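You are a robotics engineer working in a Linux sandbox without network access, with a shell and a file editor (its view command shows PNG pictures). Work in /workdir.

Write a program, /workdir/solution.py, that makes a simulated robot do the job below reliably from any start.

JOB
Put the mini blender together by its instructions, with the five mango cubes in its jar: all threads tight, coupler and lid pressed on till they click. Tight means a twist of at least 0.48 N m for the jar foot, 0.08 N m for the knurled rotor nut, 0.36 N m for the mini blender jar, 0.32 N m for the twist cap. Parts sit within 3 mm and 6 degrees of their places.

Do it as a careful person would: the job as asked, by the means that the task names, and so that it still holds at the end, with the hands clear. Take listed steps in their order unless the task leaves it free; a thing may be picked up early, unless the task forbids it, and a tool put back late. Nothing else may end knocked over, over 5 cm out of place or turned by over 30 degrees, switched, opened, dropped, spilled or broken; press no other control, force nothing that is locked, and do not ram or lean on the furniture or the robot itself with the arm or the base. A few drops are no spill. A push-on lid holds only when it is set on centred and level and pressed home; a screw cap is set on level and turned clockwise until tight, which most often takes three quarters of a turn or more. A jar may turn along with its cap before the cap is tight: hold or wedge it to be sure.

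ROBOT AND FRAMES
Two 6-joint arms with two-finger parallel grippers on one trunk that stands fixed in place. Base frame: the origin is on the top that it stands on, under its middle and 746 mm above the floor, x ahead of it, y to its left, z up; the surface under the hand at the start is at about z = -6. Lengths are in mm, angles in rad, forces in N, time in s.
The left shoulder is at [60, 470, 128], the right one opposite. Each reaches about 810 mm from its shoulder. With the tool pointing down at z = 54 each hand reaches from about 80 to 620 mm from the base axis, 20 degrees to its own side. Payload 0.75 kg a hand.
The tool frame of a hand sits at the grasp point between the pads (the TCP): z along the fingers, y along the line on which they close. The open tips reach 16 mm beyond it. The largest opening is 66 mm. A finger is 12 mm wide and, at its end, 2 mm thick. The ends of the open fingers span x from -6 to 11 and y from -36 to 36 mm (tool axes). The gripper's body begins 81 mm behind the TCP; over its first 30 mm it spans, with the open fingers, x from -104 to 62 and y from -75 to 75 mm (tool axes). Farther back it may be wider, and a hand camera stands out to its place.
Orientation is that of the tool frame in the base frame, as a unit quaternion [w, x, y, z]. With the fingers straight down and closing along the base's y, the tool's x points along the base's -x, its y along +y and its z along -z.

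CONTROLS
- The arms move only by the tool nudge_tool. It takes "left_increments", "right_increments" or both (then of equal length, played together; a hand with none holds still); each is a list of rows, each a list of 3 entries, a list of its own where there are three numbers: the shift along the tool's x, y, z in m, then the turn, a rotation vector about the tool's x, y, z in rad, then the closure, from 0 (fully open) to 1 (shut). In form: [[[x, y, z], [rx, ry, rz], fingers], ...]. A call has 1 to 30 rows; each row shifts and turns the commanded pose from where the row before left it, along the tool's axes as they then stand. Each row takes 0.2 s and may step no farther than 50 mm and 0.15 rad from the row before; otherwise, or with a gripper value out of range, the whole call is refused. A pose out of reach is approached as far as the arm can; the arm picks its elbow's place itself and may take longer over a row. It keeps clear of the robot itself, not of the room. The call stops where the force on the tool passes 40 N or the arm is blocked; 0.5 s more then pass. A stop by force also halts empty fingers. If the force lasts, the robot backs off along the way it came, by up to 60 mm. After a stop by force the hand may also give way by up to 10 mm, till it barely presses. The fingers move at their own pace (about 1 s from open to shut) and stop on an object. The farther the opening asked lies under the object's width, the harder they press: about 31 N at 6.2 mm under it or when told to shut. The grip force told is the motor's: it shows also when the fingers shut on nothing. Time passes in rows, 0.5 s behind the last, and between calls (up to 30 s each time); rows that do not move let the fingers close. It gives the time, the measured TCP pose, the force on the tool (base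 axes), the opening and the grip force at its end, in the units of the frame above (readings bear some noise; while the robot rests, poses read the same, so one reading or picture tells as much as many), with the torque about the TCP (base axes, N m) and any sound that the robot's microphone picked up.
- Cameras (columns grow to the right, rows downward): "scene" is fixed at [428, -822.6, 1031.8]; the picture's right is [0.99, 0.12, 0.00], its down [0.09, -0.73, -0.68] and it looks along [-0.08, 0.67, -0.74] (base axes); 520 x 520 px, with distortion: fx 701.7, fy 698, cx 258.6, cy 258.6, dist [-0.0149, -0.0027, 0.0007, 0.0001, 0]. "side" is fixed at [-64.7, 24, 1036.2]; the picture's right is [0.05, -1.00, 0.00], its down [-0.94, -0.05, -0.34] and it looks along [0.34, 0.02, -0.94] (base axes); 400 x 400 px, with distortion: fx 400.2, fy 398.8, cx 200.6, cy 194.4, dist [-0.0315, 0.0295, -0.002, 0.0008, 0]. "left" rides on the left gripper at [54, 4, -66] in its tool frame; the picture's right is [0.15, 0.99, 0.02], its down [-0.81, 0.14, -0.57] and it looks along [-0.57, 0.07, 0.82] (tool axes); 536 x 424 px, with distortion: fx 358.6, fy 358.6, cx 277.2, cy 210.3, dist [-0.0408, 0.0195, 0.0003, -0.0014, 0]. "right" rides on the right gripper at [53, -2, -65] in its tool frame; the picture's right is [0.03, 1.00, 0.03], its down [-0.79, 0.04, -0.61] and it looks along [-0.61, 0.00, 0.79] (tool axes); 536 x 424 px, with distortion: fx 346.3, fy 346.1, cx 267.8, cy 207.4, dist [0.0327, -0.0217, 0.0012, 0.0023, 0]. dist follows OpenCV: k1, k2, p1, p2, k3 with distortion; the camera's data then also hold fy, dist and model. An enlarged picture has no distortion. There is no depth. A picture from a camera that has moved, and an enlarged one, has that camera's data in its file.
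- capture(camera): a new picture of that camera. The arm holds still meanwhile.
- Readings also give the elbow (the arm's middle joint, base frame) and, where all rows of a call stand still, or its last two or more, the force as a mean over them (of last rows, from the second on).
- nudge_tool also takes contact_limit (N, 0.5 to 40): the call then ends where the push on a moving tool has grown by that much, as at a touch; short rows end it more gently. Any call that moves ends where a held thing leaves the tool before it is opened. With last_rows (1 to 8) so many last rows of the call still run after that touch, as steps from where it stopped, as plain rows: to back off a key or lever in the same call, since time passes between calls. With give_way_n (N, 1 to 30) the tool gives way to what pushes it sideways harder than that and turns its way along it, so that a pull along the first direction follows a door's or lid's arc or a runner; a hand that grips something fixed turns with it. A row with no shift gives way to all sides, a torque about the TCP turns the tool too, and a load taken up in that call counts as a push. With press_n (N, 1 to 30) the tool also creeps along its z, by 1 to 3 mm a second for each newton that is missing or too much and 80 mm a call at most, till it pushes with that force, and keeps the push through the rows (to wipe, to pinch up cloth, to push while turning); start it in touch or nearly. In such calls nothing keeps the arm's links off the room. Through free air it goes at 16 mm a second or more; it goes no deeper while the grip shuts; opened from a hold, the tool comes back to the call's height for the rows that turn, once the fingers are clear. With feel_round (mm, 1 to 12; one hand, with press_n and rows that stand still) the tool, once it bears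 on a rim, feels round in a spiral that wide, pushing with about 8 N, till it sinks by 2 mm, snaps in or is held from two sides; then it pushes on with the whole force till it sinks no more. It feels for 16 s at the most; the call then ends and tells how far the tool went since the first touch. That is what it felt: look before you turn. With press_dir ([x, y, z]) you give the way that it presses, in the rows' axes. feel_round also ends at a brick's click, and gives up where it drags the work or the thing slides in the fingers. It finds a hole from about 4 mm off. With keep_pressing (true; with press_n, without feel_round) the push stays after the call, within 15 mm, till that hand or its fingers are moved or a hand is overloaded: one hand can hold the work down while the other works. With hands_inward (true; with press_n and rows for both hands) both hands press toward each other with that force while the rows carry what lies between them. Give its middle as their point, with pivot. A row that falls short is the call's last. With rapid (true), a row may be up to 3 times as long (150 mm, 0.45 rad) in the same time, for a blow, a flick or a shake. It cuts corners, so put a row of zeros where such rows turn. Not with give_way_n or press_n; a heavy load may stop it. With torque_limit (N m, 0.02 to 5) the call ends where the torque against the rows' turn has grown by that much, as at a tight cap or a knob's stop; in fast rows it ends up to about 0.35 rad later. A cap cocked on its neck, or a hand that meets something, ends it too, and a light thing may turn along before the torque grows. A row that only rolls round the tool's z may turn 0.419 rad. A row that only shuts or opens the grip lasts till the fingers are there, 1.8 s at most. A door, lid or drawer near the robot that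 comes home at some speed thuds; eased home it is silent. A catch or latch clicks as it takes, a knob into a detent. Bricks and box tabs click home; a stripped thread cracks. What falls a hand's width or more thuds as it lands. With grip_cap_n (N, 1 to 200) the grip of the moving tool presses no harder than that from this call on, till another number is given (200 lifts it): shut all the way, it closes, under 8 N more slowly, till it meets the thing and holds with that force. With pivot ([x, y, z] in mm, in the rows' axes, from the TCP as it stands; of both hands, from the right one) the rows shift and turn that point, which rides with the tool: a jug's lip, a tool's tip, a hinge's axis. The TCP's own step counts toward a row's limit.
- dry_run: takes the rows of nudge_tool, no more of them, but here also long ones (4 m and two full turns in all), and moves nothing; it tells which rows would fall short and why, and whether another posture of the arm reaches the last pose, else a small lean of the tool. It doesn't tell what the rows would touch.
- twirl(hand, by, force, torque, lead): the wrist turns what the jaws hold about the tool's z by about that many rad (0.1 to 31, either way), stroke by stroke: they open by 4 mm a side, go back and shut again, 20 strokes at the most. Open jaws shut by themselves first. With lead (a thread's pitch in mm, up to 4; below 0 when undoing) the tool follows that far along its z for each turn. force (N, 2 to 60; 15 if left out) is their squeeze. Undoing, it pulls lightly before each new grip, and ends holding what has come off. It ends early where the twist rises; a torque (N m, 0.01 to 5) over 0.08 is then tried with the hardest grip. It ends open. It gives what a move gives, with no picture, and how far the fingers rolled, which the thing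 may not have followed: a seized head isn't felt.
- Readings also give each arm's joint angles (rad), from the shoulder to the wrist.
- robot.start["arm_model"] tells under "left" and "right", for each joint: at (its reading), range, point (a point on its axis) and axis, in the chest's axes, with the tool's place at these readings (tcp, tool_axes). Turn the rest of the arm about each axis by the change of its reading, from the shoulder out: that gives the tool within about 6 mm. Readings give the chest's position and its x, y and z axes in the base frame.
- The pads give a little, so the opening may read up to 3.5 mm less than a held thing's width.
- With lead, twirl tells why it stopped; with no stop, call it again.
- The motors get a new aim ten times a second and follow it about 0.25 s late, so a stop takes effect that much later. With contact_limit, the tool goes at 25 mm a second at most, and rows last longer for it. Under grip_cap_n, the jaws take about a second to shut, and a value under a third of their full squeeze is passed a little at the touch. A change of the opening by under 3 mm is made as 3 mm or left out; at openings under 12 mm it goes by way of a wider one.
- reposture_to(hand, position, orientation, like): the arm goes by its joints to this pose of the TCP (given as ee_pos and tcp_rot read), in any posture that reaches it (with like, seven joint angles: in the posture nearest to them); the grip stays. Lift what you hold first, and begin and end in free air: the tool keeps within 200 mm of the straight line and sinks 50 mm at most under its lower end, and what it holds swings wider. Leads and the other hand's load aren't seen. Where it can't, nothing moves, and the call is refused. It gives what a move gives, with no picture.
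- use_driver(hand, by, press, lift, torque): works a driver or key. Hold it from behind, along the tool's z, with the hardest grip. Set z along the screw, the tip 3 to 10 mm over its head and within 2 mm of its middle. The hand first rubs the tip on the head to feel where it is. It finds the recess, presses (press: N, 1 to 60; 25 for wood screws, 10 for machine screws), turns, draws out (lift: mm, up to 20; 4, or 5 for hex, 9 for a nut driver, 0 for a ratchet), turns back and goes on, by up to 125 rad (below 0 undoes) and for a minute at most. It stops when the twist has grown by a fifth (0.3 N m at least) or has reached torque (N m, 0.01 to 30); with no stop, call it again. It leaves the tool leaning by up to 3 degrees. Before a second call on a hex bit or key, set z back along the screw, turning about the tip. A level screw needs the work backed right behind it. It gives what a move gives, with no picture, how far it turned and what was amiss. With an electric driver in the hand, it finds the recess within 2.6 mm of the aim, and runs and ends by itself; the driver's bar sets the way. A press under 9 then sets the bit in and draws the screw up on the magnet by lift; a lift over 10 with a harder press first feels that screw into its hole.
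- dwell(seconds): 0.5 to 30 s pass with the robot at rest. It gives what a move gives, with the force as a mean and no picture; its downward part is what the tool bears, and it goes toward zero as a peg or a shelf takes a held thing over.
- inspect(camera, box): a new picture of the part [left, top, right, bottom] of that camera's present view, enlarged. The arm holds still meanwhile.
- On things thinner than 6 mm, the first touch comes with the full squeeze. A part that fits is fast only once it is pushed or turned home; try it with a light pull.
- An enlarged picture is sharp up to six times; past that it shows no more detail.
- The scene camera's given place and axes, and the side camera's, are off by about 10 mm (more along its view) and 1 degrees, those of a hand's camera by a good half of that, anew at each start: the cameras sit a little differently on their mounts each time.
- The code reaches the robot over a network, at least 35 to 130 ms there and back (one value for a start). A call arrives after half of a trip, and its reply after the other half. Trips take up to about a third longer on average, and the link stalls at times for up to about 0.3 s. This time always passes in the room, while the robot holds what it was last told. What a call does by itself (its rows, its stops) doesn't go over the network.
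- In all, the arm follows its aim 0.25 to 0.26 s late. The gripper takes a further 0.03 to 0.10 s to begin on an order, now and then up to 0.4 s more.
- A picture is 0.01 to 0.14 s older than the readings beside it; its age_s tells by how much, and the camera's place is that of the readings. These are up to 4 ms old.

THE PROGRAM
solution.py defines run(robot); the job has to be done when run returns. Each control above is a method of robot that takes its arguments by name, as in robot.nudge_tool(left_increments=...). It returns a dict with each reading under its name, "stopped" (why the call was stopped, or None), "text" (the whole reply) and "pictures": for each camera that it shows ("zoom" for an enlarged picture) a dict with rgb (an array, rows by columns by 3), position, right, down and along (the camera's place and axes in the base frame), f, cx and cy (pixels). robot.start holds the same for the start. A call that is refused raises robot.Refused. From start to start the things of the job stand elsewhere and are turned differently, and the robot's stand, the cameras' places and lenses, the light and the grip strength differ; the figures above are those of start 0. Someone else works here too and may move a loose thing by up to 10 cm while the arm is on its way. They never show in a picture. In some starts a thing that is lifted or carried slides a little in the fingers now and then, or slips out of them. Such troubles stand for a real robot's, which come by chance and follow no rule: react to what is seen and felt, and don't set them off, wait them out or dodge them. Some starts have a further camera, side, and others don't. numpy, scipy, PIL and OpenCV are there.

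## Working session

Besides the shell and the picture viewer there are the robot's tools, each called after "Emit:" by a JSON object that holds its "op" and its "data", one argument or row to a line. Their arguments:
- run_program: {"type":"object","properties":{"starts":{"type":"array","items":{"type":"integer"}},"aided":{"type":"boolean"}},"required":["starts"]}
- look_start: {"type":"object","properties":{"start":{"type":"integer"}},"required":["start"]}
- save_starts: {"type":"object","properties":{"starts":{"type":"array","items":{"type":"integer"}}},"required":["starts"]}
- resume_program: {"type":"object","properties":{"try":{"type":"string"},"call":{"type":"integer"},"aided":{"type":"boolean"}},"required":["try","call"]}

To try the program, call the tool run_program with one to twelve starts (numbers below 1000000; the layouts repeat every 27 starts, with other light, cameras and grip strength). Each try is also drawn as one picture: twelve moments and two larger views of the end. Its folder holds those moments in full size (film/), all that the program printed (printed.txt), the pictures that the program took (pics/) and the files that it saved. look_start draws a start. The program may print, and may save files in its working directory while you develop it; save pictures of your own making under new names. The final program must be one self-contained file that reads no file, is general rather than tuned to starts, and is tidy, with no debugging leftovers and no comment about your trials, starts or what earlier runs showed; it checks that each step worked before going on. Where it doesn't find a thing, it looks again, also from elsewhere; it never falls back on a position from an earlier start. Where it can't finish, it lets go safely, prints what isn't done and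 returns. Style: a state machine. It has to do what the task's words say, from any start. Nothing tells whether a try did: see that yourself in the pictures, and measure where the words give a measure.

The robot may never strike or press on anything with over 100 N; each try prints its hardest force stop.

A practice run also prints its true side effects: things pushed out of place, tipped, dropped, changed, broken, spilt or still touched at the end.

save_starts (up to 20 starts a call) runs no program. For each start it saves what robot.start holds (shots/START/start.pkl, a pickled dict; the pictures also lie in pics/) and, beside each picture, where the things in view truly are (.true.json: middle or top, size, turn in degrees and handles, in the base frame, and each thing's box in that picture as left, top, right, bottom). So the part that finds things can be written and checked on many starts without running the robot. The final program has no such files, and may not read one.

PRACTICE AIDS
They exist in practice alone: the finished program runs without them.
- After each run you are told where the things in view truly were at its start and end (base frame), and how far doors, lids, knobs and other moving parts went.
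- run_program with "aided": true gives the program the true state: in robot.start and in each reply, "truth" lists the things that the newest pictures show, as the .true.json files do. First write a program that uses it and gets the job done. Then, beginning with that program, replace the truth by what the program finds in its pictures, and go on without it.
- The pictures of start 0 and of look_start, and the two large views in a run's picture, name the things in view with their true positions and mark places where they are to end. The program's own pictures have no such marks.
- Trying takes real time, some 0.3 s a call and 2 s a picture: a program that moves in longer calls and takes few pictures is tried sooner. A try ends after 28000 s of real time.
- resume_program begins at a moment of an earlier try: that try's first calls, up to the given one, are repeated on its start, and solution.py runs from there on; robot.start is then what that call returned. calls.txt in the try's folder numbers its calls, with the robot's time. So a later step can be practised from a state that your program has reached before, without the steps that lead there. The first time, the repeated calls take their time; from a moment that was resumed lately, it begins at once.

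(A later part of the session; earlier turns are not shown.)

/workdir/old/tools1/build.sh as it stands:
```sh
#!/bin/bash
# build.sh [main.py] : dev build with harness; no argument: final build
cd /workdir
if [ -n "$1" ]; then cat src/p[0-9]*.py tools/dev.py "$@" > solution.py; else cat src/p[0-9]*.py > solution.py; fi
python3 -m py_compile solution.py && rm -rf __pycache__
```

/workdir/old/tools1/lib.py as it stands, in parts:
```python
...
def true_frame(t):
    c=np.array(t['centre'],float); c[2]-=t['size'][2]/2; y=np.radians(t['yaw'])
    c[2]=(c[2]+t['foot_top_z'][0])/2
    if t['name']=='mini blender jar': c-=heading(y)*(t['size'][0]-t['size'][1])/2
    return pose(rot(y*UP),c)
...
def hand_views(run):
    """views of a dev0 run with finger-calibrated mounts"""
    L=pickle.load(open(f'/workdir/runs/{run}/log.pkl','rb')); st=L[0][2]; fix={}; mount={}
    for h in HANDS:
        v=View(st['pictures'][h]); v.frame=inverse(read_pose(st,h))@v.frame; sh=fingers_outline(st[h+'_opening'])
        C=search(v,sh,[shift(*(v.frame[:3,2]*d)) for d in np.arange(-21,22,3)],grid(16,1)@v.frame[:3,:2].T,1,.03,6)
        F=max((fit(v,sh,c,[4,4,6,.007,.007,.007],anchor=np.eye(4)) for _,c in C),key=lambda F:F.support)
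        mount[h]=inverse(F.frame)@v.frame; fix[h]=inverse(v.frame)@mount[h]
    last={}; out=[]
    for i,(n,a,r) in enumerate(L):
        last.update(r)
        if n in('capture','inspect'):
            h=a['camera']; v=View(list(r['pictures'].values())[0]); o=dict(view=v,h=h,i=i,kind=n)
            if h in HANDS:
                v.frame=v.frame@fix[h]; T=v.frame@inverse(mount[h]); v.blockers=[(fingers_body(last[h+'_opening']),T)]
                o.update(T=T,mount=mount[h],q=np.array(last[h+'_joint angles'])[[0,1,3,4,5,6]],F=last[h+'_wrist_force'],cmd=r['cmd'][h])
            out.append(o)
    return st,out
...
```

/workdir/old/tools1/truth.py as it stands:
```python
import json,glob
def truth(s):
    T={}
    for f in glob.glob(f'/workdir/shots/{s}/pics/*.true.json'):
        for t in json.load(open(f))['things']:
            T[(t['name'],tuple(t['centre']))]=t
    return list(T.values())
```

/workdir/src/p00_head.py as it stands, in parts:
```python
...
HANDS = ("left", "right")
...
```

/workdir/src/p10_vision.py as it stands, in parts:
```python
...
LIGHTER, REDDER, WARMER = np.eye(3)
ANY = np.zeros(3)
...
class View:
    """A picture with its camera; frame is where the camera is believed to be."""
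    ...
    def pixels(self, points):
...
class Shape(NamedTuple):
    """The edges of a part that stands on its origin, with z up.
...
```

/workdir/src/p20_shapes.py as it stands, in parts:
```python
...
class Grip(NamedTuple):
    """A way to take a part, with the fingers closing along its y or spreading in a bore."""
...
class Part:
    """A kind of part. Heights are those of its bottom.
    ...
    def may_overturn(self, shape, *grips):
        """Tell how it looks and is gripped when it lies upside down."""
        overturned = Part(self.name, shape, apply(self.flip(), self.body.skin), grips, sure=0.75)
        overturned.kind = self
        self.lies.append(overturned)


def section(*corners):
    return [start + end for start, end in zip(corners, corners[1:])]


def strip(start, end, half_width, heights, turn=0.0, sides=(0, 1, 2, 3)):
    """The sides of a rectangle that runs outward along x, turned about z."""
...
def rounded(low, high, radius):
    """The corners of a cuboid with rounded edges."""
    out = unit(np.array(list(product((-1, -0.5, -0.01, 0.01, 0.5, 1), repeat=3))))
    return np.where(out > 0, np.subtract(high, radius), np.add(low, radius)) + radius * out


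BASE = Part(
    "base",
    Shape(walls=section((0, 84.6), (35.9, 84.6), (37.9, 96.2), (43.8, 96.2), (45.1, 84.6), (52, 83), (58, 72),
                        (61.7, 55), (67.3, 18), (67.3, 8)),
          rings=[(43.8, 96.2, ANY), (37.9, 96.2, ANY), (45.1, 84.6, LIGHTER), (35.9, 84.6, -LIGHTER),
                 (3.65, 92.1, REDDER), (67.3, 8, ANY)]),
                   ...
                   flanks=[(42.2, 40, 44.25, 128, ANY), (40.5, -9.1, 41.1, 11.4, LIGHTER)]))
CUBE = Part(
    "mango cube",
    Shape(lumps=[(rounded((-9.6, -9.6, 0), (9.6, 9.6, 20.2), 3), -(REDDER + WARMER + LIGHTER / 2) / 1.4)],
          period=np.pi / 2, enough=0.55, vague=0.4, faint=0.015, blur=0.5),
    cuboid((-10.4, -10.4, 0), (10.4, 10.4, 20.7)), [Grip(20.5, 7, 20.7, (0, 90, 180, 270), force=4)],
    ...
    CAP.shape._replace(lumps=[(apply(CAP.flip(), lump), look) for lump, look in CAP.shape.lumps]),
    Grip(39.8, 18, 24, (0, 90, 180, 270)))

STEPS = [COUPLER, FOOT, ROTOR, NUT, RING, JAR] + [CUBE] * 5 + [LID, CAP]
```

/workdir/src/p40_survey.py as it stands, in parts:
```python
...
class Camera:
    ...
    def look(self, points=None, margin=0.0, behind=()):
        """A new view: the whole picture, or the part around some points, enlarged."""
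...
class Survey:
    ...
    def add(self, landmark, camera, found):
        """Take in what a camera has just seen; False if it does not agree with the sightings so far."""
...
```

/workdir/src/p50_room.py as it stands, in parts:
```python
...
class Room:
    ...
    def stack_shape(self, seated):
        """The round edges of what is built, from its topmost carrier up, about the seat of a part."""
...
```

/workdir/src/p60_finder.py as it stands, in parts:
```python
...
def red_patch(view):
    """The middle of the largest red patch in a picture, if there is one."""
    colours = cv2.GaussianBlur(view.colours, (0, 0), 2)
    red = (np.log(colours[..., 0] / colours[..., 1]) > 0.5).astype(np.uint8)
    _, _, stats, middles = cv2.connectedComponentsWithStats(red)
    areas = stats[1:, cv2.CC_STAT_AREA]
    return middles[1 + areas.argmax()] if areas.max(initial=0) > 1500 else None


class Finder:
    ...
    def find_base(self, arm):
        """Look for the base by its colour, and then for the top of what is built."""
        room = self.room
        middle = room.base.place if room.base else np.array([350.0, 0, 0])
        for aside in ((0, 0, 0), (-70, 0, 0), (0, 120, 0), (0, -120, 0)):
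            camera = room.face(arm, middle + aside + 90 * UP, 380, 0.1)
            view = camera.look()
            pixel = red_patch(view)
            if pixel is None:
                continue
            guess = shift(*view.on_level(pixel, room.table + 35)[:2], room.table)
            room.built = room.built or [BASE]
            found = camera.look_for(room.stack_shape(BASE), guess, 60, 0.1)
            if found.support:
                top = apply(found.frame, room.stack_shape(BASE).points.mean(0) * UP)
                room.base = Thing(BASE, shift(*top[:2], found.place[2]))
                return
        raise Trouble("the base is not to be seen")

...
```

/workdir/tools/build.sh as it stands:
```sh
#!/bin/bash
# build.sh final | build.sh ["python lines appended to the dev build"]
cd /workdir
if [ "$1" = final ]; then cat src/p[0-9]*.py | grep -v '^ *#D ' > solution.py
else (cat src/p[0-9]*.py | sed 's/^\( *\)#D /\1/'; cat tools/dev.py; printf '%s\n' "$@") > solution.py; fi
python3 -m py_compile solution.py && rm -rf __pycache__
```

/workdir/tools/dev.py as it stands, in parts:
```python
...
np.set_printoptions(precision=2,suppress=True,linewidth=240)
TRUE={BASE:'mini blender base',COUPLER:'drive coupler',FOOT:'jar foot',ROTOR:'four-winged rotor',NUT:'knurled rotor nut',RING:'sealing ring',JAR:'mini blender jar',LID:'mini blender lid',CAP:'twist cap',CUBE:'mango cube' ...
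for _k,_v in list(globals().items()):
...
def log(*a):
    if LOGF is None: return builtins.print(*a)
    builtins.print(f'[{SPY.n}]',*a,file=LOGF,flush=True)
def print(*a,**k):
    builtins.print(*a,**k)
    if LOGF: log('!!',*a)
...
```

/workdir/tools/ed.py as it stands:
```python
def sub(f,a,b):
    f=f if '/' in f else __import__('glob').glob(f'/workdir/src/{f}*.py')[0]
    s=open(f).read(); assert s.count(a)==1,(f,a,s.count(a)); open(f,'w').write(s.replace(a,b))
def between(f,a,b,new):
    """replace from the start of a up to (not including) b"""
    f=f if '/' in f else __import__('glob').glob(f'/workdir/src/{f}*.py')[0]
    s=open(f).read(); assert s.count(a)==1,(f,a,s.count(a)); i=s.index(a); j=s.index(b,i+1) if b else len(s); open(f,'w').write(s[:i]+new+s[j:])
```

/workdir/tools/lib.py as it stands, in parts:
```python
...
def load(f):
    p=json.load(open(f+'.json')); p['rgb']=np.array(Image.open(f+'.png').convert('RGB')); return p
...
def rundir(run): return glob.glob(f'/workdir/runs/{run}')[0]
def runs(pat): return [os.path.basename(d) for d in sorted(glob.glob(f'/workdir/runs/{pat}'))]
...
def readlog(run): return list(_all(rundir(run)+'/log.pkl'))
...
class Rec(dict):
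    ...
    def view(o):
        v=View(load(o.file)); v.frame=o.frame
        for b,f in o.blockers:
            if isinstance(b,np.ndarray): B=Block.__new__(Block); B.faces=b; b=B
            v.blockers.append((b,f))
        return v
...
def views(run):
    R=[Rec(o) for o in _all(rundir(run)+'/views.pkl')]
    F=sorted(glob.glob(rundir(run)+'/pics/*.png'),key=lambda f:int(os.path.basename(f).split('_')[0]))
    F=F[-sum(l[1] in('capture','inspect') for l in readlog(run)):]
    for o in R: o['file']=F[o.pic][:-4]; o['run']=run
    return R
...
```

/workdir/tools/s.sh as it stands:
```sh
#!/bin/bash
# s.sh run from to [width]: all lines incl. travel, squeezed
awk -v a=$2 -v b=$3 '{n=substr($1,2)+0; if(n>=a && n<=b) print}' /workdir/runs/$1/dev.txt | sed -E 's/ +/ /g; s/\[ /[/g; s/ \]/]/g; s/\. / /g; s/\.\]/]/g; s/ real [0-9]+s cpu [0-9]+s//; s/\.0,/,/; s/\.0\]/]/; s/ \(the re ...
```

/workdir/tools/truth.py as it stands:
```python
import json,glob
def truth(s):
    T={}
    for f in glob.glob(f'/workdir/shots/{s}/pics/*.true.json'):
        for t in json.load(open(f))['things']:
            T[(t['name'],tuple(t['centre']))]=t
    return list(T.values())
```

```bash
cd /workdir; python3 - <<'E'
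exec(open('/workdir/tools/ed.py').read())
sub('p20','''        self.lies.append(overturned)
''','''        self.lies.append(overturned)

    def may_blend_in(self, shape):
        """Tell how it looks when it lies on a ground of its own colour."""
        blended = copy(self)
        blended.shape = blended.landmark = shape
        self.lies.append(blended)
''')
sub('p20','''CUBE = Part(
    "mango cube",
    Shape(lumps=[(rounded((-9.6, -9.6, 0), (9.6, 9.6, 20.2), 3), -(REDDER + WARMER + LIGHTER / 2) / 1.4)],
''','''CUBE_BODY, CUBE_TOP = rounded((-9.6, -9.6, 0), (9.6, 9.6, 20.2), 3), rounded((-9.3, -9.3, 15.5), (9.3, 9.3, 20.2), 2.3)
CUBE = Part(
    "mango cube",
    Shape(lumps=[(CUBE_BODY, -(REDDER + WARMER + LIGHTER / 2) / 1.4)],
''')
sub('p20','''    Grip(39.8, 18, 24, (0, 90, 180, 270)))
''','''    Grip(39.8, 18, 24, (0, 90, 180, 270)))
CUBE.may_blend_in(
    Shape(lumps=[(CUBE_BODY, ANY), (CUBE_TOP, -LIGHTER)], period=np.pi / 2, vague=0.4, faint=0.01, ground=0.35))
''')
sub('p60','''        view = camera.look()
        lies =''','''        view = camera.look(behind=[(room.stack_shape(BASE), room.base.frame)])
        lies =''')
E
tools/s.sh 064_start120 300 385 190 | grep -v -e travel -e face; echo; tools/s.sh 064_start128 160 200 190 | grep -v -e travel -e face; echo;  tools/s.sh 064_start130 315 360 190 | grep -v -e travel -e face
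```

```text
[301] located rotor nut at [267.2 296.1 0.2] off [1.2 -1.9 1.2]
[301] == rotor nut:pick sim 522s
[301] plan rotor nut left lean 0.1 merit 2.73
[303] seat at [288.3 -16.3 -4.9] off [-0.7 -0.3 0.3] 0.8
[305] unseen left rotor nut 0.08
[305] !! rotor nut, pick: it is not where it was
[305] == rotor nut:recover sim 532s
[305] == rotor nut:find sim 532s
[308] unseen left rotor nut 0.02
[310] unseen left rotor nut 0.06
[312] unseen left rotor nut 0.04
[315] hint rotor nut 0.9 at [311.4 376.6 -0.1] off [0.4 -3.4 0.9]
[316] hint rotor nut OVER 0.78 at [313.9 377.9 2.9] off [2.9 -2.1 3.9]
[320] located rotor nut at [312.9 377.8 0.7] off [1.9 -2.2 1.7]
[320] == rotor nut:pick sim 569s
[320] plan rotor nut left lean 0.2 merit 2.8
[323] seat at [288.9 -17.5 -4.9] off [-0.1 -1.5 0.3] 0.76
[326] take rotor nut at [313.5 377.7 0.6] off [2.5 -2.3 1.6] 0.89
[331] gripped 17.9 18.7 [-0.4 1.1 0.5] [-0.2 1.1 1]
[332] == rotor nut:place sim 602s
[338] measure rotor nut rel [-3.3 -0.6 30.8] tilt [-0.4 0] | moved [-0.3 -0.1 -0.2] own [0.3 0.2 -0.2](0.84) [0 0.1 -0.4](0.79) other [5.8 3.9 -1.8](0.89) [0.7 0.2 -0](0.75) TRUE [-2 -1 30.5
[345] measure rotor nut rel [-0.1 0.3 12] tilt [0.7 0.3] | moved [-0.2 -0.1 -0.2] own [0.1 -0 -0.1](0.84) [-0 0 -0.2](0.86) other [5.6 3.8 -2](0.90) [0.8 0.3 -0](0.77) TRUE [1 0 11.5] yaw -9
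[345] == rotor nut:lower sim 621s
[346] !! rotor nut, lower: stopped in row 4 (left hand): the force on the tool passed its limit at 40 N
[346] == rotor nut:recover sim 625s
[350] seat at [285.9 -12.6 -5.4] off [-2.1 1.4 -0.1] 0.86
[350] == rotor nut:place sim 634s
[355] measure rotor nut rel [0.8 -0.5 41] tilt [-1.8 0.6] | moved [0.2 0.3 -0.2] own [0.2 0.2 -0.5](0.87) [0.2 0 -0.4](0.91) other [-0.6 3.1 0.2](0.91) [-0.9 2.4 0.5](0.85) TRUE [1 0 40.5] y
[367] measure rotor nut rel [-0 -0.2 11.7] tilt [-0.2 0.3] | moved [0.1 0.1 -1.1] own [0.2 0.1 -0.4](0.85) [0.1 -0 -0.3](0.91) other [-1 3.3 0.2](0.89) [-1.1 2.5 0.6](0.84) TRUE [1 1 10.5] y
[367] == rotor nut:lower sim 648s
[368] lower 6.3 reached 5.4 [0.1 0.1] TRUE [0 0 6.5]
[369] lower 1.3 reached 5.4 [0.1 0.2] TRUE [0 0 6.5]
[373] measure rotor nut rel [-0.1 -0.2 6.7] tilt [-0.5 -0] | moved [-0.1 0.1 1.3] own [-0.1 -0.1 0.1](0.82) [0.1 -0 -0.2](0.97) other [-0.1 4.6 -1.4](0.84) [-1.2 2.3 0.5](0.85) TRUE [0 0 6.5
[373] == rotor nut:screw sim 654s
[377] stroke 43 None turned 215 M [-0.18 0.04 0.04] 17.9 [0.6 -0.1 5.1] TRUE [0 0 5.5] yaw 64 tilt 0 base yaw 40 tilt 0 [288, -14]
[377] == rotor nut:regrip sim 682s
[384] measure rotor nut rel [-0 0.2 5.8] tilt [0.2 -1] | moved [-0.5 0.2 0.8] own [-0.2 -0.2 0](0.84) [0 -0.1 -0.3](0.95) other [-1.2 2.4 0.9](0.96) [-1.3 2.3 0.5](0.87) TRUE [0 0 5.5] yaw 6
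[384] plan turn rotor nut right lean 0.0 grip 18.2 merit 5.8468529941810035

[163] measure jar foot rel [-0 1.6 15] tilt [0.6 -0.6] | moved [0.2 0.8 -1.7] own [-0.1 0 -0.1](0.73) [0.1 0 -0.5](0.93) other [0.5 0.2 0.4](0.76) [0 -0.7 1.1](0.94) TRUE [0 1 13.1] yaw 3 ti
[172] measure jar foot rel [-0 -0.2 15.6] tilt [0.3 -0.2] | moved [-0.4 0.1 -0.2] own [-0.3 -0 0.1](0.75) [0 0 -0.4](0.92) other [0.7 0.1 0.5](0.77) [0.3 -0.7 1](0.94) TRUE [0 -1 14.1] yaw 3
[172] == jar foot:lower sim 331s
[173] lower 6.4 reached 10.3 [-0.8 0.1] TRUE [1 -1 9.6]
[174] lower 1.4 reached 1.3 [0.2 0.1] TRUE [0 0 0.1]
[175] lower -3.6 reached 1.3 [0.3 0.2] TRUE [0 0 0.1]
[179] measure jar foot rel [1.4 -3 3.2] tilt [0.3 -0.1] | moved [-1.5 0.7 1] own [1.4 -0.4 -1.1](0.78) [-0.8 1.2 -3.8](0.46) other [2.3 -0.3 -0.7](0.84) [3.2 -4.2 2](0.91) TRUE [0 0 0.1] yaw
[179] !! jar foot, lower: it does not go in
[179] == jar foot:recover sim 339s
[183] seat at [349.8 44.8 1.6] off [-1.2 -1.2 2.6] 0.81
[183] == jar foot:place sim 348s
[188] measure jar foot rel [-0.4 -0.2 31.6] tilt [3.6 -3.7] | moved [-0.9 1.3 -4.5] own [0.2 -0 -0.2](0.75) [0.1 0 -0.3](0.91) other [0.1 0.3 0.3](0.80) [-0.4 -0.3 0.6](0.89) TRUE [2 -2 27.6
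[195] measure jar foot rel [1.1 -0.7 15.3] tilt [-0.5 0.3] | moved [0.5 -0.2 0.4] own [0 -0 -0.1](0.73) [0.2 -0 -0.4](0.95) other [0.1 -0.1 0.6](0.86) [-0.4 -0.4 0.7](0.91) TRUE [1 -1 14.1] 
[200] measure jar foot rel [-0.3 0.2 15.2] tilt [-0.2 0.1] | moved [0.1 0.4 -0.2] own [-0 0 -0.1](0.74) [0.1 0 -0.3](0.94) other [-0.3 0.3 0.4](0.86) [-0.5 -0.1 0.6](0.92) TRUE [0 0 14.1] ya
[200] == jar foot:lower sim 363s

[317] gripped 18.1 18.4 [0.3 -0.1 0.7] [0.3 -0 0.8]
[318] == rotor nut:place sim 622s
[324] measure rotor nut rel [0.1 -2.7 28.3] tilt [0 -1.3] | moved [0.2 0.3 0.3] own [0.2 1 -0.9](0.86) [0.1 0.1 -0.2](0.79) other [-0.7 -5.9 -1.9](0.78) [-1 -1.5 0.2](0.84) TRUE [0 -3 28.5] 
[332] measure rotor nut rel [0.3 0.4 11] tilt [0.2 0.9] | moved [-0.1 -0.1 0.2] own [-0.2 1 -0.8](0.87) [0 0 0](0.82) other [-0.8 -5.7 -2](0.88) [-0.8 -1.5 0](0.83) TRUE [0 1 11.5] yaw 131 t
[332] == rotor nut:lower sim 640s
[333] lower 6.3 reached 7.4 [0.9 -2.2] TRUE [-1 2 7.5]
[334] lower 1.3 reached 7.4 [0.9 -2.2] TRUE [-1 2 7.5]
[338] measure rotor nut rel [-0.9 2.3 7.3] tilt [-0.1 -0.8] | moved [0.2 0.1 -0.3] own [-0 1 -0.7](0.87) [0.1 0.1 -0.1](0.83) other [-1 -5.4 -1.8](0.84) [-1.1 -1.5 0.2](0.84) TRUE [-1 2 7.5]
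[338] !! rotor nut, lower: it does not go in
[338] == rotor nut:recover sim 646s
[342] seat at [326.1 9.8 -7] off [-2.9 -3.2 2] 0.78
[342] == rotor nut:place sim 655s
[347] measure rotor nut rel [-0.5 1 28.7] tilt [-0.1 -0.2] | moved [-0.2 0 -0.2] own [-0.1 1.2 -1](0.82) [0.1 -0.1 -0.3](0.85) other [-0.4 -7.9 -0.9](0.71) [-0.6 -1.5 0.5](0.79) TRUE [-1 0 2
[357] measure rotor nut rel [0.5 -0.5 12.2] tilt [-0.5 0.3] | moved [0.1 -0 -0.2] own [-0 1 -0.8](0.92) [0 0.2 -0.2](0.84) other [-0.3 -7.6 -1.1](0.81) [-0.5 -2.1 0.6](0.81) TRUE [0 -1 12.5]
[357] == rotor nut:lower sim 667s
[358] lower 6.3 reached 7.1 [0.6 -0.5] TRUE [-1 0 7.5]
[359] lower 1.3 reached 4.5 [0.4 -0.6] TRUE [0 0 5.5]
```

```bash
cd /workdir; python3 - <<'E'
exec(open('/workdir/tools/lib.py').read())
for n,name,k,r in readlog('064_start120'):
    if 333<=n<=377 and name=='nudge_tool' and 'left_increments' in k: print(n,len(k['left_increments']),r['left_ee_pos'],r['left_wrist_force'],r['left_joint angles'],r['stopped'] and 'STOP')
# highest force readings per run
for run in runs('064*')+runs('059*'):
    L=[(round(np.linalg.norm(r[h+'_wrist_force'])),n,h,r[h+'_joint angles'][3]) for n,name,k,r in readlog(run) if name=='nudge_tool' for h in HANDS if h+'_increments' in k]
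    print(run,sorted(L)[-3:])
E
```

```text
333 30 [379.8, 183.2, 196.1] [-7.8, 8.0, -5.0] [0.77, 0.312, 0.0, 1.262, -0.084, 1.667, -0.422] None
334 25 [288.8, -16.8, 176.2] [8.4, -21.9, 5.6] [1.213, 0.73, 0.0, 0.646, -0.227, 1.775, 1.552] None
339 5 [290.9, -16.6, 159.9] [7.1, -19.4, 4.4] [1.208, 0.717, 0.0, 0.721, -0.22, 1.714, 1.564] None
340 2 [292.8, -15.7, 157.9] [5.5, -16.7, 2.0] [1.204, 0.717, 0.0, 0.728, -0.22, 1.709, 1.564] None
341 2 [292.3, -15.9, 157.5] [5.8, -15.3, 2.4] [1.204, 0.717, 0.0, 0.728, -0.215, 1.707, 1.564] None
346 4 [291.4, -14.1, 152.8] [-5.5, 13.8, -6.4] [1.203, 0.705, 0.0, 0.766, -0.213, 1.684, 1.566] STOP
347 4 [291.3, -14.0, 152.8] [-3.0, 9.7, -3.1] [1.204, 0.705, 0.0, 0.766, -0.213, 1.686, 1.566] None
348 7 [292.6, -15.3, 195.8] [-6.9, 17.3, -7.5] [1.204, 0.75, 0.0, 0.536, -0.225, 1.847, 1.531] None
351 4 [290.9, -13.3, 186.9] [8.9, -22.0, 5.2] [1.21, 0.745, 0.0, 0.578, -0.237, 1.833, 1.717] None
356 7 [289.2, -11.5, 159.4] [5.2, -12.8, 0.5] [1.203, 0.721, 0.0, 0.716, -0.208, 1.744, 1.733] None
357 2 [290.3, -11.3, 158.5] [-0.5, 0.3, 0.5] [1.201, 0.721, 0.0, 0.717, -0.206, 1.74, 1.733] None
358 2 [290.7, -12.4, 157.5] [-6.4, 17.6, -5.9] [1.201, 0.728, 0.0, 0.707, -0.206, 1.744, 1.731] None
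359 2 [291.1, -14.0, 158.2] [-6.6, 17.1, -5.4] [1.201, 0.752, 0.0, 0.661, -0.206, 1.775, 1.724] None
360 2 [291.2, -13.6, 156.1] [7.6, -21.3, 4.0] [1.199, 0.74, 0.0, 0.688, -0.202, 1.754, 1.726] None
361 2 [290.7, -12.3, 157.3] [7.9, -21.1, 3.7] [1.199, 0.731, 0.0, 0.702, -0.202, 1.751, 1.726] None
362 2 [290.8, -13.1, 160.2] [0.2, -0.6, -4.3] [1.199, 0.724, 0.0, 0.705, -0.202, 1.742, 1.726] None
363 2 [291.0, -13.1, 158.4] [6.3, -16.6, 4.7] [1.199, 0.724, 0.0, 0.712, -0.202, 1.735, 1.731] None
368 4 [291.0, -13.1, 152.3] [1.5, -6.9, 10.9] [1.199, 0.724, 0.0, 0.731, -0.202, 1.721, 1.731] None
369 4 [291.0, -13.1, 152.3] [7.2, -19.1, 6.7] [1.199, 0.717, 0.0, 0.744, -0.202, 1.71, 1.735] None
374 2 [291.0, -13.1, 152.3] [-2.8, 6.3, 1.4] [1.199, 0.716, 0.0, 0.745, -0.201, 1.709, 1.738] None
375 30 [290.1, -15.9, 150.3] [3.0, -4.1, 7.1] [1.134, 0.55, 0.0, 1.037, -0.016, 1.403, -0.051] None
376 30 [287.1, -13.8, 148.9] [-8.5, 16.8, 5.6] [1.093, 0.853, 0.0, 0.497, 0.113, 1.909, -2.059] None
377 1 [287.1, -13.8, 148.9] [-7.9, 15.8, 6.1] [1.093, 0.853, 0.0, 0.497, 0.113, 1.909, -2.061] None
064_start110 [(24, 346, 'left', 0.595), (28, 190, 'left', 1.283), (29, 821, 'right', 1.007)]
064_start111 [(23, 116, 'left', 1.059), (23, 518, 'right', 0.887), (27, 174, 'left', 1.11)]
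064_start113 [(24, 845, 'right', 0.691), (25, 578, 'left', 0.948), (29, 152, 'left', 1.203)]
064_start115 [(23, 844, 'right', 0.972), (24, 205, 'left', 1.347), (24, 298, 'left', 0.742)]
064_start118 [(25, 673, 'left', 0.841), (26, 622, 'left', 0.529), (31, 125, 'left', 0.998)]
064_start120 [(24, 351, 'left', 0.578), (26, 853, 'right', 1.119), (28, 209, 'left', 1.258)]
064_start121 [(23, 551, 'left', 0.59), (24, 120, 'left', 1.1), (25, 188, 'left', 1.419)]
064_start122 [(23, 900, 'right', 1.115), (23, 901, 'right', 1.119), (24, 131, 'left', 1.038)]
064_start124 [(26, 591, 'right', 0.846), (26, 784, 'right', 1.072), (28, 609, 'left', 0.859)]
064_start126 [(23, 522, 'left', 0.592), (24, 482, 'right', 0.611), (27, 538, 'left', 0.92)]
064_start128 [(25, 226, 'left', 1.36), (27, 224, 'left', 1.431), (29, 822, 'right', 1.093)]
064_start130 [(24, 232, 'left', 1.332), (25, 230, 'left', 1.344), (27, 631, 'left', 0.913)]
059_start100 [(25, 217, 'left', 1.292), (25, 479, 'left', 0.789), (25, 480, 'left', 0.803)]
059_start102 [(26, 773, 'left', 0.536), (26, 1071, 'right', 0.625), (27, 114, 'left', 0.869)]
059_start105 [(25, 621, 'left', 0.833), (25, 624, 'left', 0.75), (27, 187, 'left', 1.26)]
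059_start81 [(26, 123, 'left', 0.878), (26, 649, 'right', 0.759), (26, 1070, 'right', 0.618)]
059_start82 [(24, 579, 'left', 1.124), (26, 180, 'left', 1.47), (27, 119, 'left', 1.449)]
059_start85 [(24, 127, 'left', 1.08), (29, 815, 'right', 1.033), (34, 816, 'right', 1.037)]
059_start87 [(22, 833, 'right', 0.833), (23, 208, 'left', 1.552), (24, 210, 'left', 1.388)]
059_start89 [(25, 817, 'right', 1.126), (28, 148, 'left', 1.112), (33, 207, 'left', 0.981)]
059_start90 [(26, 109, 'left', 0.86), (27, 167, 'left', 0.754), (36, 111, 'left', 0.857)]
059_start92 [(26, 192, 'left', 1.225), (26, 928, 'right', 1.033), (28, 708, 'left', 0.827)]
059_start96 [(24, 226, 'right', 1.443), (25, 748, 'right', 1.094), (27, 117, 'left', 0.906)]
059_start98 [(23, 553, 'left', 0.911), (23, 554, 'left', 0.913), (28, 109, 'left', 1.323)]
```

```bash
cd /workdir; cat > /tmp/a.py <<'E'
exec(open('/workdir/tools/lib.py').read())
def red2(view):
    colours = cv2.GaussianBlur(view.colours, (0, 0), 6)
    redness = np.log(colours[..., 0] / colours[..., 1])
    red = (redness > max(0.5, redness.max() - 0.35)).astype(np.uint8)
    _, _, stats, middles = cv2.connectedComponentsWithStats(red)
    areas = stats[1:, cv2.CC_STAT_AREA]
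    return middles[1 + areas.argmax()], areas.max()
rows=[];seen_=set()
for r in runs('05[1-9]*')+runs('064*'):
    s=r.split('start')[1]
    if s in seen_: continue
    try:
        L=readlog(r); V=views(r)
    except Exception: continue
    if not V or V[0].state!='calibrate': continue
    seen_.add(s)
    F=sorted(glob.glob(rundir(r)+'/pics/*.png'),key=lambda f:int(os.path.basename(f).split('_')[0])); i=F.index(V[0].file+'.png')
    v=View(load(F[i-1][:-4])); b=V[0].truth['mini blender base']; c=v.pixels(np.array([[*b['centre'][:2],b['foot_top_z'][0]+35]]))[0]
    col=cv2.GaussianBlur(v.colours,(0,0),2); R=np.log(col[...,0]/col[...,1]); p=red_patch(v)
    yy,xx=np.mgrid[:R.shape[0],:R.shape[1]]; d=np.hypot(xx-p[0],yy-p[1])
    q,a=red2(v)
    rows.append((round(np.percentile(R[d>110],95),2),round(np.percentile(R[d<70],70),2),round(R.max(),2),r,np.round(q-p),a))
for x in sorted(rows,key=lambda x:-x[0])[:8]: print(*x)
print()
for x in sorted(rows,key=lambda x:x[1])[:6]: print(*x)
print(len(rows),min(x[1]-x[0] for x in rows))
for x in sorted(rows,key=lambda x:-np.hypot(*x[4]))[:4]: print(*x)
E
python3 /tmp/a.py
```

```text
0.43 0.86 1.27 054_start57 [ 0. -8.] 3327
0.4 0.65 0.97 064_start110 [-2. -1.] 4267
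0.4 0.8 1.11 064_start128 [-4. -6.] 5418
0.38 0.7 1.08 051_start15 [-2. -4.] 3008
0.38 0.86 1.26 059_start105 [-3. -6.] 3645
0.35 0.81 1.07 052_start51 [-0. -6.] 5019
0.34 0.83 1.46 054_start73 [-11.  -6.] 1709
0.33 0.81 1.21 054_start42 [-0. -6.] 3007

0.27 0.51 0.88 064_start118 [ 1. -2.] 2911
0.19 0.52 0.86 053_start36 [-1. -2.] 2510
0.08 0.53 0.94 053_start25 [-0. -3.] 2415
0.19 0.53 0.94 064_start126 [-1. -3.] 2352
0.13 0.54 0.89 059_start87 [-1. -3.] 2722
0.14 0.54 0.92 064_start115 [-0. -4.] 2417
65 0.23999998
0.26 0.86 1.24 059_start82 [  2. -13.] 3529
0.34 0.83 1.46 054_start73 [-11.  -6.] 1709
0.25 0.7 1.21 059_start100 [ 4. -8.] 2334
0.31 0.81 1.29 051_start9 [-5. -7.] 2010
```

```bash
cd /workdir; python3 - <<'E'
exec(open('/workdir/tools/ed.py').read())
sub('p60','''    colours = cv2.GaussianBlur(view.colours, (0, 0), 2)
    red = (np.log(colours[..., 0] / colours[..., 1]) > 0.5).astype(np.uint8)
''','''    colours = cv2.GaussianBlur(view.colours, (0, 0), 3)
    redness = np.log(colours[..., 0] / colours[..., 1])
    red = (redness > max(0.55 * redness.max(), 0.35)).astype(np.uint8)
''')
s=open('/tmp/a.py').read()
i=s.index('def red2'); j=s.index('rows=[]')
s=s[:i]+'''def red2(view):
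    colours = cv2.GaussianBlur(view.colours, (0, 0), 2)
    _, _, stats, middles = cv2.connectedComponentsWithStats((np.log(colours[..., 0] / colours[..., 1])>.5).astype(np.uint8))
    q=middles[1+stats[1:,4].argmax()]
    colours = cv2.GaussianBlur(view.colours, (0, 0), 3); R=np.log(colours[..., 0] / colours[..., 1])
    _, _, stats, middles = cv2.connectedComponentsWithStats((R>max(.55*R.max(),.35)).astype(np.uint8))
    return q, stats[1:,4].max()
'''+s[j:]+"print(min(x[5] for x in rows))\n"
open('/tmp/a.py','w').write(s)
E
python3 /tmp/a.py | tail -6; tools/build.sh
```

```text
65 0.23999998
0.26 0.87 1.24 059_start82 [-0.  6.] 4859
0.34 0.83 1.46 054_start73 [3. 4.] 3444
0.27 0.72 1.16 052_start53 [2. 4.] 3241
0.11 0.66 1.17 054_start78 [3. 3.] 4397
2759
```

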